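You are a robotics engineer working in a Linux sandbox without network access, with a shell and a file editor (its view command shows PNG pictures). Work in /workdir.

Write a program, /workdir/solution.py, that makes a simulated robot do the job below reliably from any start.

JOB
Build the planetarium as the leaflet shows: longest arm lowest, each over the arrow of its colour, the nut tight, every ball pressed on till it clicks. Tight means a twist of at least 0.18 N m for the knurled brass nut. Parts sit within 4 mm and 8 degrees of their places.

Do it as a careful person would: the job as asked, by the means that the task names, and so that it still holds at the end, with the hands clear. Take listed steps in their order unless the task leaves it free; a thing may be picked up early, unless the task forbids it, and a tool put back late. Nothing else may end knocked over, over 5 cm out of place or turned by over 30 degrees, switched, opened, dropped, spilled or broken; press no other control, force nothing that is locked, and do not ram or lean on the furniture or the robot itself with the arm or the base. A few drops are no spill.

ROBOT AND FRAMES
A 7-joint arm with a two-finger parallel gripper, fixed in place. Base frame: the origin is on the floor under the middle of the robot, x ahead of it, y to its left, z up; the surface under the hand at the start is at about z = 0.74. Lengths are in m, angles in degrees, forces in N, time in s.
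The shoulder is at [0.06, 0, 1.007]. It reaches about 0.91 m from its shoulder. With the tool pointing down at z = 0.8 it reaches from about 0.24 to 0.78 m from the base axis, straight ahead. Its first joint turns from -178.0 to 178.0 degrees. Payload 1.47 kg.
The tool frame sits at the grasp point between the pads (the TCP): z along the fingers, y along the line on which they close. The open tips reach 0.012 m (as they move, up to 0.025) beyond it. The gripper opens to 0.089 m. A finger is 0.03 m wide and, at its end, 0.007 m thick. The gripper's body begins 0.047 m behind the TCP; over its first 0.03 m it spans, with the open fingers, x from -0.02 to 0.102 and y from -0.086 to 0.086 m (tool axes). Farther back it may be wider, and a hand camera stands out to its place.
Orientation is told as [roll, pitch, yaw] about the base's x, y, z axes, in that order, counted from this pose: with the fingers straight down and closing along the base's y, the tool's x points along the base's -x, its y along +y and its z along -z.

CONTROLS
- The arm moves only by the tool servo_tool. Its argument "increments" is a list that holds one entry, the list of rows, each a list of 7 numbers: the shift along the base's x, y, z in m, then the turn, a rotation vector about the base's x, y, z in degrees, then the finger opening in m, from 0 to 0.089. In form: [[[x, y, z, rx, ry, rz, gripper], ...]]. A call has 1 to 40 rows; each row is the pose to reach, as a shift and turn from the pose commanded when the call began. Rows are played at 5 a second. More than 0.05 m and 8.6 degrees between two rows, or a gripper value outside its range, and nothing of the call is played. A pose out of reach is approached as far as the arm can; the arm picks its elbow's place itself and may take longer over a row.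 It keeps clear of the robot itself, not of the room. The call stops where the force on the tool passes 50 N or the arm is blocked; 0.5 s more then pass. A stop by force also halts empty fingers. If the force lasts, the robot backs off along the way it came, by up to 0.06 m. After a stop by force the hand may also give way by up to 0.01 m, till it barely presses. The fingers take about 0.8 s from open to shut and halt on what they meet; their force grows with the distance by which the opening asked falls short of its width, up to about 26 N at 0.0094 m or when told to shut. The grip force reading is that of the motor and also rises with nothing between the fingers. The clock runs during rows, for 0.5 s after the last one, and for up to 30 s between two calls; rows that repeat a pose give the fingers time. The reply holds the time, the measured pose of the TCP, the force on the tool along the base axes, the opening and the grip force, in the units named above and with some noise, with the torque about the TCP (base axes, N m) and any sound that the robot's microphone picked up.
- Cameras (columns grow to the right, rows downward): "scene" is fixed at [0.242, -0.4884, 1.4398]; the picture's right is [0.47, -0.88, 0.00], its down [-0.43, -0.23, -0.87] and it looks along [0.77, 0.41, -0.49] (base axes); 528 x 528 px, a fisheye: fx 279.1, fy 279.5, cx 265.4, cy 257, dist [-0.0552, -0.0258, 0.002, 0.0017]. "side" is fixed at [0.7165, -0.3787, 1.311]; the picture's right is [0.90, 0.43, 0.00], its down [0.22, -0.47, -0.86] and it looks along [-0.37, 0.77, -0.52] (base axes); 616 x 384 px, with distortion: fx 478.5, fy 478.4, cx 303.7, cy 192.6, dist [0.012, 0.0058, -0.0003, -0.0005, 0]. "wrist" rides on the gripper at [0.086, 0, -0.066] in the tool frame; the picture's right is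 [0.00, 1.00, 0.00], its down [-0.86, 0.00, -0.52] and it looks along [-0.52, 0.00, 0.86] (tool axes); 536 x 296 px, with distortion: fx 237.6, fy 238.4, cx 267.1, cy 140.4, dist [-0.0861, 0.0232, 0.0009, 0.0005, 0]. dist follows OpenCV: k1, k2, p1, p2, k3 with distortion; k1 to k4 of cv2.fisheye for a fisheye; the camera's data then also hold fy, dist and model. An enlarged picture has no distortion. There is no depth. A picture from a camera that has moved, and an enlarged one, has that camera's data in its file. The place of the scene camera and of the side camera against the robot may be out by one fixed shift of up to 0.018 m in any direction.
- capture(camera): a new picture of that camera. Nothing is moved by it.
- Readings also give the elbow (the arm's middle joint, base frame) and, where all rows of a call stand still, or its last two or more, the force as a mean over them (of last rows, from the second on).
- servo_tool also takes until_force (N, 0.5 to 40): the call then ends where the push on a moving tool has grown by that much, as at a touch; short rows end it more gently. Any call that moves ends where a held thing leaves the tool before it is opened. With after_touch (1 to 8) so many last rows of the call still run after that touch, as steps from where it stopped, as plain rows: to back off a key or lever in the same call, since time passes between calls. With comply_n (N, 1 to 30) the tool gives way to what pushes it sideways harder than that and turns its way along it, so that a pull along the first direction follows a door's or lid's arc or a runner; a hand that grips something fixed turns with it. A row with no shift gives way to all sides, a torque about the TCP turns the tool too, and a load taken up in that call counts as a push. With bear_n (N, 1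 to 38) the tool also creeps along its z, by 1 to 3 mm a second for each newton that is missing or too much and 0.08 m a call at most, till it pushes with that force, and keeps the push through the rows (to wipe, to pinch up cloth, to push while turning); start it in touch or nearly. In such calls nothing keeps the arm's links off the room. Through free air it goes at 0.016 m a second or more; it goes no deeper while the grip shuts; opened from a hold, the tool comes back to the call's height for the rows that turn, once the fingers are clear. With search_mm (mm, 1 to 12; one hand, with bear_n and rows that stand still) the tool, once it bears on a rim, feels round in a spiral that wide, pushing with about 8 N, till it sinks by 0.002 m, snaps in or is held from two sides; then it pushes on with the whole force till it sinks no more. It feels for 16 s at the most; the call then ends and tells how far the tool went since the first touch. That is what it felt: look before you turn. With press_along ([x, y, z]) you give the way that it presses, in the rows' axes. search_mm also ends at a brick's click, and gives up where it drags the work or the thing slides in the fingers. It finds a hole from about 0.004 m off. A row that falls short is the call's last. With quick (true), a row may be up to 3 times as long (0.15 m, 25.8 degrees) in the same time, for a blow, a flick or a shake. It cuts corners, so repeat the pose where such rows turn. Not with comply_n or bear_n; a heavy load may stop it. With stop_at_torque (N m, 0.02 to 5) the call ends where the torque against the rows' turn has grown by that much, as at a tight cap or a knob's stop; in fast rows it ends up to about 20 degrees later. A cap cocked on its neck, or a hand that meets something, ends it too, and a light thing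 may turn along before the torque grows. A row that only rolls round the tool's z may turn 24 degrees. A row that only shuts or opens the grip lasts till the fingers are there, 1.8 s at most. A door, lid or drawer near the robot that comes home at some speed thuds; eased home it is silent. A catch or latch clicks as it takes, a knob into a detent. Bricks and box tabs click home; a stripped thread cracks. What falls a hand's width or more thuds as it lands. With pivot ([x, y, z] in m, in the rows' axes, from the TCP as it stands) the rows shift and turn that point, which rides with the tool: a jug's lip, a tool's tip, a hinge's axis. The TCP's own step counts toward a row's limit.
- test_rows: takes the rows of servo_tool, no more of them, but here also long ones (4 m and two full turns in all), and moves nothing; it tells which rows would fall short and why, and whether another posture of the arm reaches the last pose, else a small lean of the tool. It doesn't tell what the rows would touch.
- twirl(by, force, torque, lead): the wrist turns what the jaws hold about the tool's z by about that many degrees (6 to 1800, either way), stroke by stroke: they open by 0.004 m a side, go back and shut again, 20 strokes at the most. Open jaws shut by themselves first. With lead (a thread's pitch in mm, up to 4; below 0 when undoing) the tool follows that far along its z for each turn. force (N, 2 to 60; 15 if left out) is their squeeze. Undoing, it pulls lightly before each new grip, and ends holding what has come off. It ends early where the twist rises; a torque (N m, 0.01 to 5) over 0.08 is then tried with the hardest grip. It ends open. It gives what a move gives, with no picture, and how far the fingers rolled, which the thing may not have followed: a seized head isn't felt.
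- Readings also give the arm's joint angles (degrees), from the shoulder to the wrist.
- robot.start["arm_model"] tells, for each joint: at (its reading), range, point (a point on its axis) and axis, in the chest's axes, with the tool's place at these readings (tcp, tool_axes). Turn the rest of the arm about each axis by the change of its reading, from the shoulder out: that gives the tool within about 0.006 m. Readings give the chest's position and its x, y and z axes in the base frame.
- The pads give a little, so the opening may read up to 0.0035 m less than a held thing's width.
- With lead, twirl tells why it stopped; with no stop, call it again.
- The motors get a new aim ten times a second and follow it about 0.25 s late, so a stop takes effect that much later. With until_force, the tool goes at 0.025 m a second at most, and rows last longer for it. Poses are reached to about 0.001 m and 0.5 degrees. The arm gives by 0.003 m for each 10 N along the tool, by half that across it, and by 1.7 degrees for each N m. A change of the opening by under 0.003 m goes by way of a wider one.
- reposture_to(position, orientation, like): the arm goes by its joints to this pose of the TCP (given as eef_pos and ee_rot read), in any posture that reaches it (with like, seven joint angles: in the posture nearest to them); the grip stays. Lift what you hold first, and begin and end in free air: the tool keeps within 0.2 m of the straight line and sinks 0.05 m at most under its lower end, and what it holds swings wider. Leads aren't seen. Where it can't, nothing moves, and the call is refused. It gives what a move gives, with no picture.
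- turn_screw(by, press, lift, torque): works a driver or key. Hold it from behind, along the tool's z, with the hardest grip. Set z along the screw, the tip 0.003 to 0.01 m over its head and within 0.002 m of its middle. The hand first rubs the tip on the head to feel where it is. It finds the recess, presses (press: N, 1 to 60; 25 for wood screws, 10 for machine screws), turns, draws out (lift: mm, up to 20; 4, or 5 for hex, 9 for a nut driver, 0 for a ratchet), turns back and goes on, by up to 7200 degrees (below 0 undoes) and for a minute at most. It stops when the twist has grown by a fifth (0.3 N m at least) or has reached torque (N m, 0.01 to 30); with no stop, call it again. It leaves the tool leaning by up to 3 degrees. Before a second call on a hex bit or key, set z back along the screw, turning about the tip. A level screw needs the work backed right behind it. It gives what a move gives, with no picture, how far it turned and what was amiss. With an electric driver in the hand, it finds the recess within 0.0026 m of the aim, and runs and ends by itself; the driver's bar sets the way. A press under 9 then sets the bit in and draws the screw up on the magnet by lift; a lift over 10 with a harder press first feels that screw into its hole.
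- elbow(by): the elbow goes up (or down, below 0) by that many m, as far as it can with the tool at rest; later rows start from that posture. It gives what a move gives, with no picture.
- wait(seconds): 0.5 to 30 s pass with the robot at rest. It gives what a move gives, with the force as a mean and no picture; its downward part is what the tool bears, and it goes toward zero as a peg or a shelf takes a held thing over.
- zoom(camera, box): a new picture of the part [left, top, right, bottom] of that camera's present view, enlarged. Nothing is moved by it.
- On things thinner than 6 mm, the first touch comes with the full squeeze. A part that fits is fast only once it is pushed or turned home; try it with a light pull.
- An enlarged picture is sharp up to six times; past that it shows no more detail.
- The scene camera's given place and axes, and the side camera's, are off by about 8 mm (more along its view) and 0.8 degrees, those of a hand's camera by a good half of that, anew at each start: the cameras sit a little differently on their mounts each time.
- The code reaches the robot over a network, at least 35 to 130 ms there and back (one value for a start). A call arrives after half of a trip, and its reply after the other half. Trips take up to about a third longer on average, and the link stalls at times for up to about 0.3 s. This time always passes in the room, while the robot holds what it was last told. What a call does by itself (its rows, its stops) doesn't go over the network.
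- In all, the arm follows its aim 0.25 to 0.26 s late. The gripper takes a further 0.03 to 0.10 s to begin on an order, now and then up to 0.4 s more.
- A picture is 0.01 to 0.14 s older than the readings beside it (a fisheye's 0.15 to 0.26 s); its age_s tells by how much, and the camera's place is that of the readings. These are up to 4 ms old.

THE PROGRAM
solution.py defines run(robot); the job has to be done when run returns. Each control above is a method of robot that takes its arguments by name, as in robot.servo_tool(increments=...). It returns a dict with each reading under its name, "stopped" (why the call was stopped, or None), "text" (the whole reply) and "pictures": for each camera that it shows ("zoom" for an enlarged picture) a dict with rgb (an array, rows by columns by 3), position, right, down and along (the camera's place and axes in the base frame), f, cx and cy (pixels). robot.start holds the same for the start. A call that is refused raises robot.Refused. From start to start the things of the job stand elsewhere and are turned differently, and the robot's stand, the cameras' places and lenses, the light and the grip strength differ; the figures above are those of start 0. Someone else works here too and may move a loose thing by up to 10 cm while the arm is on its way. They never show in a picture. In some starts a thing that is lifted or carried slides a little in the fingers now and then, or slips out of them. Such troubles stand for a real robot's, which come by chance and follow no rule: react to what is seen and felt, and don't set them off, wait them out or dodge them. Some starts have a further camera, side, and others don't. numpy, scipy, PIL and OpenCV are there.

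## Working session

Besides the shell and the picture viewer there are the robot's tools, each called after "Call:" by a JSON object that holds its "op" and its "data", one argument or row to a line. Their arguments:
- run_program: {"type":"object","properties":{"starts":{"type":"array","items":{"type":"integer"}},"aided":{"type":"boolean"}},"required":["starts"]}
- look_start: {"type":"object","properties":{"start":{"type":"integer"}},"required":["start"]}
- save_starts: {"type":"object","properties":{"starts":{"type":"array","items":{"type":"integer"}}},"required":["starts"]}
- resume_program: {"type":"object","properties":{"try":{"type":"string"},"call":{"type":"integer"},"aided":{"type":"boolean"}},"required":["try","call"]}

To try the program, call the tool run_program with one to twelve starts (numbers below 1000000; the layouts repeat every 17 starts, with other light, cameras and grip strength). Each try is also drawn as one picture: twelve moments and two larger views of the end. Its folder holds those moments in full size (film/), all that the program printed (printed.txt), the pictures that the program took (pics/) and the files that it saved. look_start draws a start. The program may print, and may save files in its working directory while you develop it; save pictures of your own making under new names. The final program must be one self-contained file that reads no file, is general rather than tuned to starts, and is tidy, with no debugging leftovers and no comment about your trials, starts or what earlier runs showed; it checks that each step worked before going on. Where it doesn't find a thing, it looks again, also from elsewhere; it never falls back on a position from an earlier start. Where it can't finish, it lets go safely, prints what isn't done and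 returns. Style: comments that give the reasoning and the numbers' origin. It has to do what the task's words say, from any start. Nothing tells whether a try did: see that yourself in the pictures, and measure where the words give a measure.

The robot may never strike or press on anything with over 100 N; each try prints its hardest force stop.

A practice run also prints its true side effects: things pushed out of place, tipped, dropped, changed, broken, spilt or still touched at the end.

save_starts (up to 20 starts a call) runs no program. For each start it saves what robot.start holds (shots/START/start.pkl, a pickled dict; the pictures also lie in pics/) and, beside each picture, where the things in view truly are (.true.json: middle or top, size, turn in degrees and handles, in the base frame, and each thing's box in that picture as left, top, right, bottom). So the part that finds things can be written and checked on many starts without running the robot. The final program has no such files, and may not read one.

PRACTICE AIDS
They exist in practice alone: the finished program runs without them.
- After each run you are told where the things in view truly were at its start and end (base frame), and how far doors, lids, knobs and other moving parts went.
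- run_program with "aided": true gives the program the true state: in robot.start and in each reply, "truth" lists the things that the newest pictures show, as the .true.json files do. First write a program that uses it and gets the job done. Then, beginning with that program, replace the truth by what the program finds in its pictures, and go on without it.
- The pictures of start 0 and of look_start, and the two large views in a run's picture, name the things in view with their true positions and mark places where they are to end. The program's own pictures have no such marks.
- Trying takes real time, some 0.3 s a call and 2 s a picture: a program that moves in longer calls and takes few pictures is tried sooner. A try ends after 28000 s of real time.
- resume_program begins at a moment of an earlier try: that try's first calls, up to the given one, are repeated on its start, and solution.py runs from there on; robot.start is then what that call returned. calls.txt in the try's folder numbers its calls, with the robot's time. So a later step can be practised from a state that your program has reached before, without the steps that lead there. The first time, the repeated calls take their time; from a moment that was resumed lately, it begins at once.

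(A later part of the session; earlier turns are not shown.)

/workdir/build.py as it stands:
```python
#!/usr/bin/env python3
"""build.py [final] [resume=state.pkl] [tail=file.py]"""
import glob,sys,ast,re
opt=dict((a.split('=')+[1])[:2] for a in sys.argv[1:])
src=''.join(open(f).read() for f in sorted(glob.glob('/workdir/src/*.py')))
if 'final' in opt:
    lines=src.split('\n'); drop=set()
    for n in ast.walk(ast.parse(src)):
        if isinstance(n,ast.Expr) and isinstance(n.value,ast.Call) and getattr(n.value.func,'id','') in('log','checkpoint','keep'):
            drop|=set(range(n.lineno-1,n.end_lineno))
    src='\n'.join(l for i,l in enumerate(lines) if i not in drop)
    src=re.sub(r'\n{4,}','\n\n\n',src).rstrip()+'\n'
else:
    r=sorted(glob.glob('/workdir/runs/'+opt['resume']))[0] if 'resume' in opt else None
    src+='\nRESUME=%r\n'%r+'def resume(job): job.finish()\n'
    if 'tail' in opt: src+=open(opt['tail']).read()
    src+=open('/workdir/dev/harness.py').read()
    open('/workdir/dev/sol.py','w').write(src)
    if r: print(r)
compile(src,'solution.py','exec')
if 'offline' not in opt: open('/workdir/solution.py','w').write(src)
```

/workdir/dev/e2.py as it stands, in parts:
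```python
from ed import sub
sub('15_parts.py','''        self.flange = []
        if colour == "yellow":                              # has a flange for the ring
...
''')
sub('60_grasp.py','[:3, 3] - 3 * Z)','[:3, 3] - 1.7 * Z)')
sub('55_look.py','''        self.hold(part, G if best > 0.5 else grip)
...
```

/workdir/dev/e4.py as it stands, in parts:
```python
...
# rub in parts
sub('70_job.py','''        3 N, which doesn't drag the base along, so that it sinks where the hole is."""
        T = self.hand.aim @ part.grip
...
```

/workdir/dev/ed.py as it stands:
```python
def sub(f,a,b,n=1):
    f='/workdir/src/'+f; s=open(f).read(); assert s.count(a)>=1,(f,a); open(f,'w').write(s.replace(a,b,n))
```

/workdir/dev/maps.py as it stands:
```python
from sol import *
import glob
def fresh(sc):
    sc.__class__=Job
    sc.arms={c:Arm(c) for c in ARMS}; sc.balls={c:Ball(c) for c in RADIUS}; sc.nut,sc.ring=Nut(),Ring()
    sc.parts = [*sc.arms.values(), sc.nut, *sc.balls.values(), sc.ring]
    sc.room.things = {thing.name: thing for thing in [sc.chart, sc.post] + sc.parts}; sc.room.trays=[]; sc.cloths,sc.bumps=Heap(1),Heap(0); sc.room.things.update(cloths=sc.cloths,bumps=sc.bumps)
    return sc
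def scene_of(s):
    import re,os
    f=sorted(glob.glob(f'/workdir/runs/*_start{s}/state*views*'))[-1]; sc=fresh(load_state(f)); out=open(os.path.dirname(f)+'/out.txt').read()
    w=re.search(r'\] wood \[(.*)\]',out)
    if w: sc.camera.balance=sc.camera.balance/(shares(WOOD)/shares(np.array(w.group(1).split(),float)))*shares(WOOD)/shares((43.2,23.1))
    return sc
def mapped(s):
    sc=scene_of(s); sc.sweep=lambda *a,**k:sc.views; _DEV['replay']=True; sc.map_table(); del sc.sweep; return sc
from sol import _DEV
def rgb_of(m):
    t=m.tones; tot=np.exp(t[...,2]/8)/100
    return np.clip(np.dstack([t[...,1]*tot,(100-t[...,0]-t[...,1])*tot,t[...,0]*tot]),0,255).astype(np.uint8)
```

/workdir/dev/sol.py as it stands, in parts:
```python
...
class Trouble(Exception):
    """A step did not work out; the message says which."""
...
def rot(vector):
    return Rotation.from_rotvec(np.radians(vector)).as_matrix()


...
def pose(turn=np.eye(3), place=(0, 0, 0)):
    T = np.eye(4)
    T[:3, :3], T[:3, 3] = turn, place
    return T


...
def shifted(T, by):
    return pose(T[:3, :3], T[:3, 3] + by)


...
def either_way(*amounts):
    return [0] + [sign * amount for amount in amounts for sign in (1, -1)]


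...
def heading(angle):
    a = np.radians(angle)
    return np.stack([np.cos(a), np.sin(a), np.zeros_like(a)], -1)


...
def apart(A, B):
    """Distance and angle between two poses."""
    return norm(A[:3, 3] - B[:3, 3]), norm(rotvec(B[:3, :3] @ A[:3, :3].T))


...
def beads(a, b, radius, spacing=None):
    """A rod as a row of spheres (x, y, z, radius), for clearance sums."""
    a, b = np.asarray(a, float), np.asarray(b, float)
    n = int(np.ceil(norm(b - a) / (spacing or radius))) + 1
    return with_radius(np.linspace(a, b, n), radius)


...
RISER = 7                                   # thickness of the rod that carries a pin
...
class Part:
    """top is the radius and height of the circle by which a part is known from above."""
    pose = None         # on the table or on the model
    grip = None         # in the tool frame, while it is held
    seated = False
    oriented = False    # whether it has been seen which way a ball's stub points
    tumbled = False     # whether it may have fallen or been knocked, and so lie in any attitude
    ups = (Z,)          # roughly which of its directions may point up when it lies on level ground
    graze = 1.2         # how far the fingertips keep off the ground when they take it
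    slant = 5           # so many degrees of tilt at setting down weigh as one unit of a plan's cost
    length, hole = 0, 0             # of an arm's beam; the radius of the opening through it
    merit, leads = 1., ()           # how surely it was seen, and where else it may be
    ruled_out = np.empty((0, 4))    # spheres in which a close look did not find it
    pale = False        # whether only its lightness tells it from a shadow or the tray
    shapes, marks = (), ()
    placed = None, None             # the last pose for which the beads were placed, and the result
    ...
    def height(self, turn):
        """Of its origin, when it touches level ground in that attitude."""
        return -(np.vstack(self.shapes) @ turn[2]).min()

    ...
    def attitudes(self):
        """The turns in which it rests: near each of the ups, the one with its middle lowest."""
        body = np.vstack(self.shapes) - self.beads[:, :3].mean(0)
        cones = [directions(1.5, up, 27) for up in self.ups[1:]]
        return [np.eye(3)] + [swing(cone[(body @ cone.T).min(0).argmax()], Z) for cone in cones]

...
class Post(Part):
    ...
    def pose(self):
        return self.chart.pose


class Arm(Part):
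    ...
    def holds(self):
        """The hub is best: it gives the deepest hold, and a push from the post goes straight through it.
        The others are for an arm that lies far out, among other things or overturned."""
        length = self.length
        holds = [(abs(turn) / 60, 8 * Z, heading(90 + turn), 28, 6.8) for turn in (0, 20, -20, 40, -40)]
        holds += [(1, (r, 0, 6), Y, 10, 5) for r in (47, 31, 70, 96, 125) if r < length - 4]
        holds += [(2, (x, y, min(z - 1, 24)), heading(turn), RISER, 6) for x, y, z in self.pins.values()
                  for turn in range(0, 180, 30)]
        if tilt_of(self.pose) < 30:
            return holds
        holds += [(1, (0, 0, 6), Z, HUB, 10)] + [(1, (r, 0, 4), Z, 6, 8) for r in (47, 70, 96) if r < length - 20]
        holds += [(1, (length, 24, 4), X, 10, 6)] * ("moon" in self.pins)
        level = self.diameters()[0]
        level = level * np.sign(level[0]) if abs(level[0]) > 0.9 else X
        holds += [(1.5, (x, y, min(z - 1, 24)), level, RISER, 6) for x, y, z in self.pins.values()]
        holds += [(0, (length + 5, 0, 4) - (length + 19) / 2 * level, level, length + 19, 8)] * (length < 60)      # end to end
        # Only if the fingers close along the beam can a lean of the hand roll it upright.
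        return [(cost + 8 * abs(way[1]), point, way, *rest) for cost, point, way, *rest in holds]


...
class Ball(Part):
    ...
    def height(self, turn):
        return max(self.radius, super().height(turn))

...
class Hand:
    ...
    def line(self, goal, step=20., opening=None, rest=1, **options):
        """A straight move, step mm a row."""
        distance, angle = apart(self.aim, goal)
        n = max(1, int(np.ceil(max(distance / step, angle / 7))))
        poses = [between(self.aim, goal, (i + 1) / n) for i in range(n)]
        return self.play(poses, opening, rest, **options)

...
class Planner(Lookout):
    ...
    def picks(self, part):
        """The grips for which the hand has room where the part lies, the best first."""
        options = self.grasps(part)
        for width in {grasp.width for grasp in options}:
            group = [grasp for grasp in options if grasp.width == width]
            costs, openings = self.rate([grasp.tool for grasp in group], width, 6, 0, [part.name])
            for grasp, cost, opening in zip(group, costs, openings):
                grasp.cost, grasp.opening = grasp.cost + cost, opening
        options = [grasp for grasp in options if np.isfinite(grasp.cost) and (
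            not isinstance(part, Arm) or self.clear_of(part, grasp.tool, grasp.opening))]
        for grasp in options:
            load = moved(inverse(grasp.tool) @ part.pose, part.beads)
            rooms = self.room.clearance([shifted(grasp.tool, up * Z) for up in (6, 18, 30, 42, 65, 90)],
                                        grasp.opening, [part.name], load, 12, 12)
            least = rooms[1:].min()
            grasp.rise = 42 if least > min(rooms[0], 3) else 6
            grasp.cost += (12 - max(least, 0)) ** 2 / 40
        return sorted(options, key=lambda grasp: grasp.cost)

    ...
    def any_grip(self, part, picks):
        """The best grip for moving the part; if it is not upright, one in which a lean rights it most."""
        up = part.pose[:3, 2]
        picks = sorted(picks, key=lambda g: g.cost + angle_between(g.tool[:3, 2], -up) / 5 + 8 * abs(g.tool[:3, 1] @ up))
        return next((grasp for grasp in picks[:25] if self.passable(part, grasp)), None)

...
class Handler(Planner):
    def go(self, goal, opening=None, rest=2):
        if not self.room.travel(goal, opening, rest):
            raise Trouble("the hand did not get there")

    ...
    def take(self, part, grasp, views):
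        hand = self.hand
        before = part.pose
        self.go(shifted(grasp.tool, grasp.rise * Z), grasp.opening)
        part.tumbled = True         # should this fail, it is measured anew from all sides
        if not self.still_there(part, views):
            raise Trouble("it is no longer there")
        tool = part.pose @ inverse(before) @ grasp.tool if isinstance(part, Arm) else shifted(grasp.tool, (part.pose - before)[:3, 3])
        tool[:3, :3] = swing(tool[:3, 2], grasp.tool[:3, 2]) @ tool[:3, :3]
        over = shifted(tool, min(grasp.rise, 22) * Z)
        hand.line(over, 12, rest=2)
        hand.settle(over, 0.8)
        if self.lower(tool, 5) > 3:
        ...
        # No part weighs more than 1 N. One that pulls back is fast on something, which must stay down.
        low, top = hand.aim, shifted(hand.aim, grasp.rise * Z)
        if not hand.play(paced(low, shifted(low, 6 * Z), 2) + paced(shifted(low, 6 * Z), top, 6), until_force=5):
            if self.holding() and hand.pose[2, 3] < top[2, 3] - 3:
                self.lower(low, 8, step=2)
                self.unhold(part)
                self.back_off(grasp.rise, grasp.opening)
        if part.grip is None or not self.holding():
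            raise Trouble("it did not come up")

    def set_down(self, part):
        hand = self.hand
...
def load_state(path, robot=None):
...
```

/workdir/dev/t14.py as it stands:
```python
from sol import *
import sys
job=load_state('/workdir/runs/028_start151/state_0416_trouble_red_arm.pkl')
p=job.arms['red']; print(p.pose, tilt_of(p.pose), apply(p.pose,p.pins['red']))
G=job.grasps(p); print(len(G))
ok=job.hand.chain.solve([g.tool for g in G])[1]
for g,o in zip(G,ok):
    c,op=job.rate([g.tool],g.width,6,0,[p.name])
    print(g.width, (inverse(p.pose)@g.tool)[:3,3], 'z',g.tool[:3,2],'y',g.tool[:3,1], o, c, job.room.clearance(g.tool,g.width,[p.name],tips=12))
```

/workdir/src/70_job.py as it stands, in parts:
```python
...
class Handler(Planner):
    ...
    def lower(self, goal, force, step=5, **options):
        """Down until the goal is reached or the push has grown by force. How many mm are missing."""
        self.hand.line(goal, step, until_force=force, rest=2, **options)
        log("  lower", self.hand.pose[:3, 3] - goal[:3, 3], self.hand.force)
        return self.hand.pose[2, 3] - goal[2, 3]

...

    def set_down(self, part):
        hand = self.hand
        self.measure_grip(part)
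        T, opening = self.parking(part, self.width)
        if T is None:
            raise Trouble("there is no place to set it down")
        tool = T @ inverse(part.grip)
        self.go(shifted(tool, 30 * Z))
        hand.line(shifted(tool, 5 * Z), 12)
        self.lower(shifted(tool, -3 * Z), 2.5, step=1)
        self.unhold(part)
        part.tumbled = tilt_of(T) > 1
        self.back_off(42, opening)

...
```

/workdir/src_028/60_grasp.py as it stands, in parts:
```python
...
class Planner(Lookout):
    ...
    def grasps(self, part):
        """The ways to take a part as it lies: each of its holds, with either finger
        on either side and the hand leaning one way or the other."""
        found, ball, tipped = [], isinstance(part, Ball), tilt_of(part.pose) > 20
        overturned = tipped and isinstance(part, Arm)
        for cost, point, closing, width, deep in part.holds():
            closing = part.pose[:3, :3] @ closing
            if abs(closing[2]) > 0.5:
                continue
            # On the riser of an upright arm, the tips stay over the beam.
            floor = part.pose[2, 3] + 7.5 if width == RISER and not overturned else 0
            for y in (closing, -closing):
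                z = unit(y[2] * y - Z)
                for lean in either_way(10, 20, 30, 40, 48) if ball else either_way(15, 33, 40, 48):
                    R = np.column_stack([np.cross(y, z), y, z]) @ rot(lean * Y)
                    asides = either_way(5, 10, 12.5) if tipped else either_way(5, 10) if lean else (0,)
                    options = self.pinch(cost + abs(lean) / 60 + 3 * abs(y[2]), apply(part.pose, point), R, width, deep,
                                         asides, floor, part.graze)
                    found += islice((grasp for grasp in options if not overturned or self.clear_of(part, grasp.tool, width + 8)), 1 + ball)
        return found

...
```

```bash
cd /workdir/dev; cat > e1.py <<'EOF'
from ed import sub
sub('15_parts.py','''        holds += [(1.5, (x, y, min(z - 1, 24)), level, RISER, 6) for x, y, z in self.pins.values()]
''','''        holds += [(1.5 + up / 50, (x, y, up), level, RISER, 6) for x, y, z in self.pins.values()
                  for up in {min(z - 1, most) for most in (24, 36, 60)}]
''')
sub('15_parts.py','''    ups = (Z,) ''','''    misses = ()         # the tool poses at which taking it has failed lately
    ups = (Z,) ''')
sub('70_job.py','''        before = part.pose
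        self.go(shifted(grasp.tool, grasp.rise * Z), grasp.opening)
''','''        before, part.misses = part.pose, (*part.misses, grasp.tool)
        self.go(shifted(grasp.tool, grasp.rise * Z), grasp.opening)
''')
sub('70_job.py','''            raise Trouble("it did not come up")
''','''            raise Trouble("it did not come up")
        part.misses = ()
''')
sub('60_grasp.py','''            grasp.cost += (12 - max(least, 0)) ** 2 / 40
''','''            # One miss may be chance, but a grip that keeps failing is given up for another.
            misses = sum(np.less(apart(T, grasp.tool), (20, 35)).all() for T in part.misses)
            grasp.cost += (12 - max(least, 0)) ** 2 / 40 + 0.7 * misses ** 2
''')
EOF
python3 e1.py; cd ..; python3 build.py offline; cd dev; python3 t14.py | tail -24
cat > t24.py <<'EOF'
"""coverage of grips for arms lying far out"""
from sol import *
import sol,sys,glob,collections,pickle
from multiprocessing import Pool
sol.log=lambda *a:None
def one(c):
    job=load_state('/workdir/runs/028_start151/state_0416_trouble_red_arm.pkl'); out=[]
    for p in job.parts: p.pose=None
    job.room.trays=[]
    for k in ('leaflet','peg tray','plain tray','cloths'): job.room.things.pop(k,None)
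    p=job.arms[c]; p.seated=False
    for ai,A in enumerate(p.attitudes()):
        if ai==2 and c!='green': continue
        for far in (720,760,800):
            s=''
            for yaw in range(0,360,20):
                R=rot(yaw*Z)@A; m=job.hand.chain.shoulder+far*heading(40.)
                T=pose(rot(40*Z)@R); T[:3,3]=m-T[:3,:3]@p.beads[:,:3].mean(0); T[2,3]=740+p.height(R); p.pose=T
                s+='#' if job.any_grip(p,job.picks(p)) is not None else '.'
            out.append('%-7s att %d far %d %s'%(c,ai,far,s))
    return '\n'.join(out)
if __name__=='__main__':
    for r in Pool(2).imap(one,['blue','red','green','brown']): print(r)
EOF
time python3 t24.py
```

```text
6 [44.56 22.45  4.  ] z [-0.4   0.37 -0.84] y [-0.67 -0.74 -0.  ] False [inf] [13.22]
6 [42.39 22.02  4.  ] z [ 0.48 -0.43 -0.77] y [-0.67 -0.74 -0.  ] False [inf] [13.22]
6 [39.64 20.96  4.  ] z [ 0.55 -0.5  -0.67] y [-0.67 -0.74 -0.  ] False [inf] [13.02]
6 [45.26 17.76  4.  ] z [ 0.  0. -1.] y [0.67 0.74 0.  ] False [inf] [12.2]
6 [37.7  20.34  4.  ] z [-0.19  0.18 -0.97] y [0.67 0.74 0.  ] False [inf] [13.22]
6 [52.18 21.76  4.  ] z [ 0.19 -0.17 -0.97] y [0.67 0.74 0.  ] False [inf] [13.22]
6 [44.56 22.45  4.  ] z [-0.4   0.37 -0.84] y [0.67 0.74 0.  ] False [inf] [13.22]
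6 [45.04 22.5   4.  ] z [ 0.4  -0.36 -0.84] y [0.67 0.74 0.  ] False [inf] [13.22]
6 [47.26 22.49  4.  ] z [-0.47  0.43 -0.77] y [0.67 0.74 0.  ] False [inf] [13.22]
6 [50.16 21.99  4.  ] z [-0.55  0.5  -0.67] y [0.67 0.74 0.  ] False [inf] [-14.37]
7 [83.89 21.62 28.93] z [ 0. -0. -1.] y [ 0.74 -0.67  0.  ] False [inf] [12.2]
7 [83.56 24.91 30.16] z [-0.17 -0.19 -0.97] y [ 0.74 -0.67  0.  ] False [inf] [13.2]
7 [83.89 21.62 28.93] z [ 0. -0. -1.] y [-0.74  0.67 -0.  ] False [inf] [12.2]
7 [83.56 24.91 30.16] z [-0.17 -0.19 -0.97] y [-0.74  0.67 -0.  ] False [inf] [13.2]
7 [83.88 21.69 50.93] z [ 0. -0. -1.] y [ 0.74 -0.67  0.  ] False [inf] [12.2]
7 [83.56 24.95 44.7 ] z [ 0.17  0.19 -0.97] y [ 0.74 -0.67  0.  ] True [0.] [13.2]
7 [83.56 24.99 57.14] z [-0.17 -0.19 -0.97] y [ 0.74 -0.67  0.  ] False [inf] [13.2]
7 [83.88 21.69 50.93] z [ 0. -0. -1.] y [-0.74  0.67 -0.  ] False [inf] [12.2]
7 [83.56 24.99 57.14] z [-0.17 -0.19 -0.97] y [-0.74  0.67 -0.  ] False [inf] [13.2]
7 [83.56 24.95 44.7 ] z [ 0.17  0.19 -0.97] y [-0.74  0.67 -0.  ] True [0.59] [13.2]
7 [83.88 21.64 35.93] z [ 0. -0. -1.] y [ 0.74 -0.67  0.  ] False [inf] [12.2]
7 [83.56 24.94 42.15] z [-0.17 -0.19 -0.97] y [ 0.74 -0.67  0.  ] False [inf] [13.2]
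7 [83.88 21.64 35.93] z [ 0. -0. -1.] y [-0.74  0.67 -0.  ] False [inf] [12.2]
7 [83.56 24.94 42.15] z [-0.17 -0.19 -0.97] y [-0.74  0.67 -0.  ] False [inf] [13.2]
blue    att 0 far 720 ##################
blue    att 0 far 760 ##################
blue    att 0 far 800 ##################
blue    att 1 far 720 ##################
blue    att 1 far 760 ##############.###
blue    att 1 far 800 ####..######...###
blue    att 3 far 720 ##################
blue    att 3 far 760 ##################
blue    att 3 far 800 ##################
red     att 0 far 720 ##################
red     att 0 far 760 ##################
red     att 0 far 800 ##################
red     att 1 far 720 ##################
red     att 1 far 760 #############..###
red     att 1 far 800 ###...######...###
red     att 3 far 720 ##################
red     att 3 far 760 ##################
red     att 3 far 800 ##################
green   att 0 far 720 ##################
green   att 0 far 760 ##################
green   att 0 far 800 ##################
green   att 1 far 720 ##################
green   att 1 far 760 ##################
green   att 1 far 800 ##################
green   att 2 far 720 ##################
green   att 2 far 760 ##################
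green   att 2 far 800 ##################
green   att 3 far 720 ##################
green   att 3 far 760 ##################
green   att 3 far 800 ##################
brown   att 0 far 720 ##################
brown   att 0 far 760 ##################
brown   att 0 far 800 ##################
brown   att 1 far 720 ##################
brown   att 1 far 760 ##################
brown   att 1 far 800 ###...######...###
brown   att 3 far 720 ##################
brown   att 3 far 760 ##################
brown   att 3 far 800 ##################
real	1m22.527s
user	2m16.306s
sys	0m0.096s
```

```bash
cd /workdir/dev; cat > e1.py <<'EOF'
from ed import sub
sub('60_grasp.py','''        overturned = tipped and isinstance(part, Arm)
''','''        overturned = tipped and isinstance(part, Arm)
        leans = either_way(10, 20, 30, 40, 48) if ball else either_way(15, 33, 40, 48) + [24, -24] * int(overturned)
''')
sub('60_grasp.py','''                for lean in either_way(10, 20, 30, 40, 48) if ball else either_way(15, 33, 40, 48):
''','''                for lean in leans:
''')
EOF
python3 e1.py; cd ..; python3 build.py; cd dev; python3 t24.py | grep '\.'; (python3 fake.py 44 | tail -3) & (python3 fake.py 60 | tail -3); wait
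```

```text
blue    att 1 far 760 ##############.###
blue    att 1 far 800 ############...###
red     att 1 far 760 #############..###
red     att 1 far 800 ###...######...###
                          ^^^^^^^^
AttributeError: 'int' object has no attribute 'eye'

                          ^^^^^^^^
AttributeError: 'int' object has no attribute 'eye'

Traceback (most recent call last):
  File "/workdir/dev/fake.py", line 73, in <module>
    print('  regrasps',plans,'sim %.0f real %.0f carry %.0fs, height pct'%(j.hand.robot.t,time.time()-t0,len(c)/5),np.percentile(c,[25,50,75,95]),flush=True)
                                                                                                                   ~~~~~~~~~~~~~^^^^^^^^^^^^^^^^^
    return _quantile_unchecked(
        a, q, axis, out, overwrite_input, method, keepdims, weights)
    return _ureduce(a,
                    func=_quantile_ureduce_func,
    ...<5 lines>...
                    overwrite_input=overwrite_input,
                    method=method)
    r = func(a, **kwargs)
    result = _quantile(arr,
                       quantiles=q,
    ...<2 lines>...
                       out=out,
                       weights=wgt)
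    slices_having_nans = np.isnan(arr[-1, ...])
                                  ~~~^^^^^^^^^
IndexError: index -1 is out of bounds for axis 0 with size 0
Traceback (most recent call last):
  File "/workdir/dev/fake.py", line 73, in <module>
    print('  regrasps',plans,'sim %.0f real %.0f carry %.0fs, height pct'%(j.hand.robot.t,time.time()-t0,len(c)/5),np.percentile(c,[25,50,75,95]),flush=True)
                                                                                                                   ~~~~~~~~~~~~~^^^^^^^^^^^^^^^^^
IndexError: index -1 is out of bounds for axis 0 with size 0
```

```bash
cd /workdir/dev; grep -n "confirm" fake.py; cat > e1.py <<'EOF'
from ed import sub
sub('70_job.py','''        hand.line(shifted(tool, 5 * Z), 12)
        self.lower(shifted(tool, -3 * Z), 2.5, step=1)
''','''        self.lower(shifted(tool, 5 * Z), 4)
        self.lower(shifted(tool, -3 * Z), 2.5, step=1)
''')
sub('70_job.py','''    def set_down(self, part):
        hand = self.hand
''','''    def set_down(self, part):
''')
EOF
python3 e1.py
```

```text
46:    def confirm(self,*a): return True
```

```bash
cd /workdir/dev; sed -i '46a\    def still_there(self,*a): return True' fake.py; cd ..; python3 build.py; cd dev; (python3 fake.py 44 | tail -3) & (python3 fake.py 60 | tail -3); wait; cd ..; rm -rf src_029; cp -r src src_029; df -h . | tail -1
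```

```text
== 60
  regrasps [] sim 582 real 40 carry 229s, height pct [107.2  172.19 240.   280.  ]
== 44
  regrasps ['brown planet'] sim 636 real 63 carry 250s, height pct [ 76.17 168.47 202.12 280.  ]
/dev/vda        252G  5.1G   77G   7% /
```

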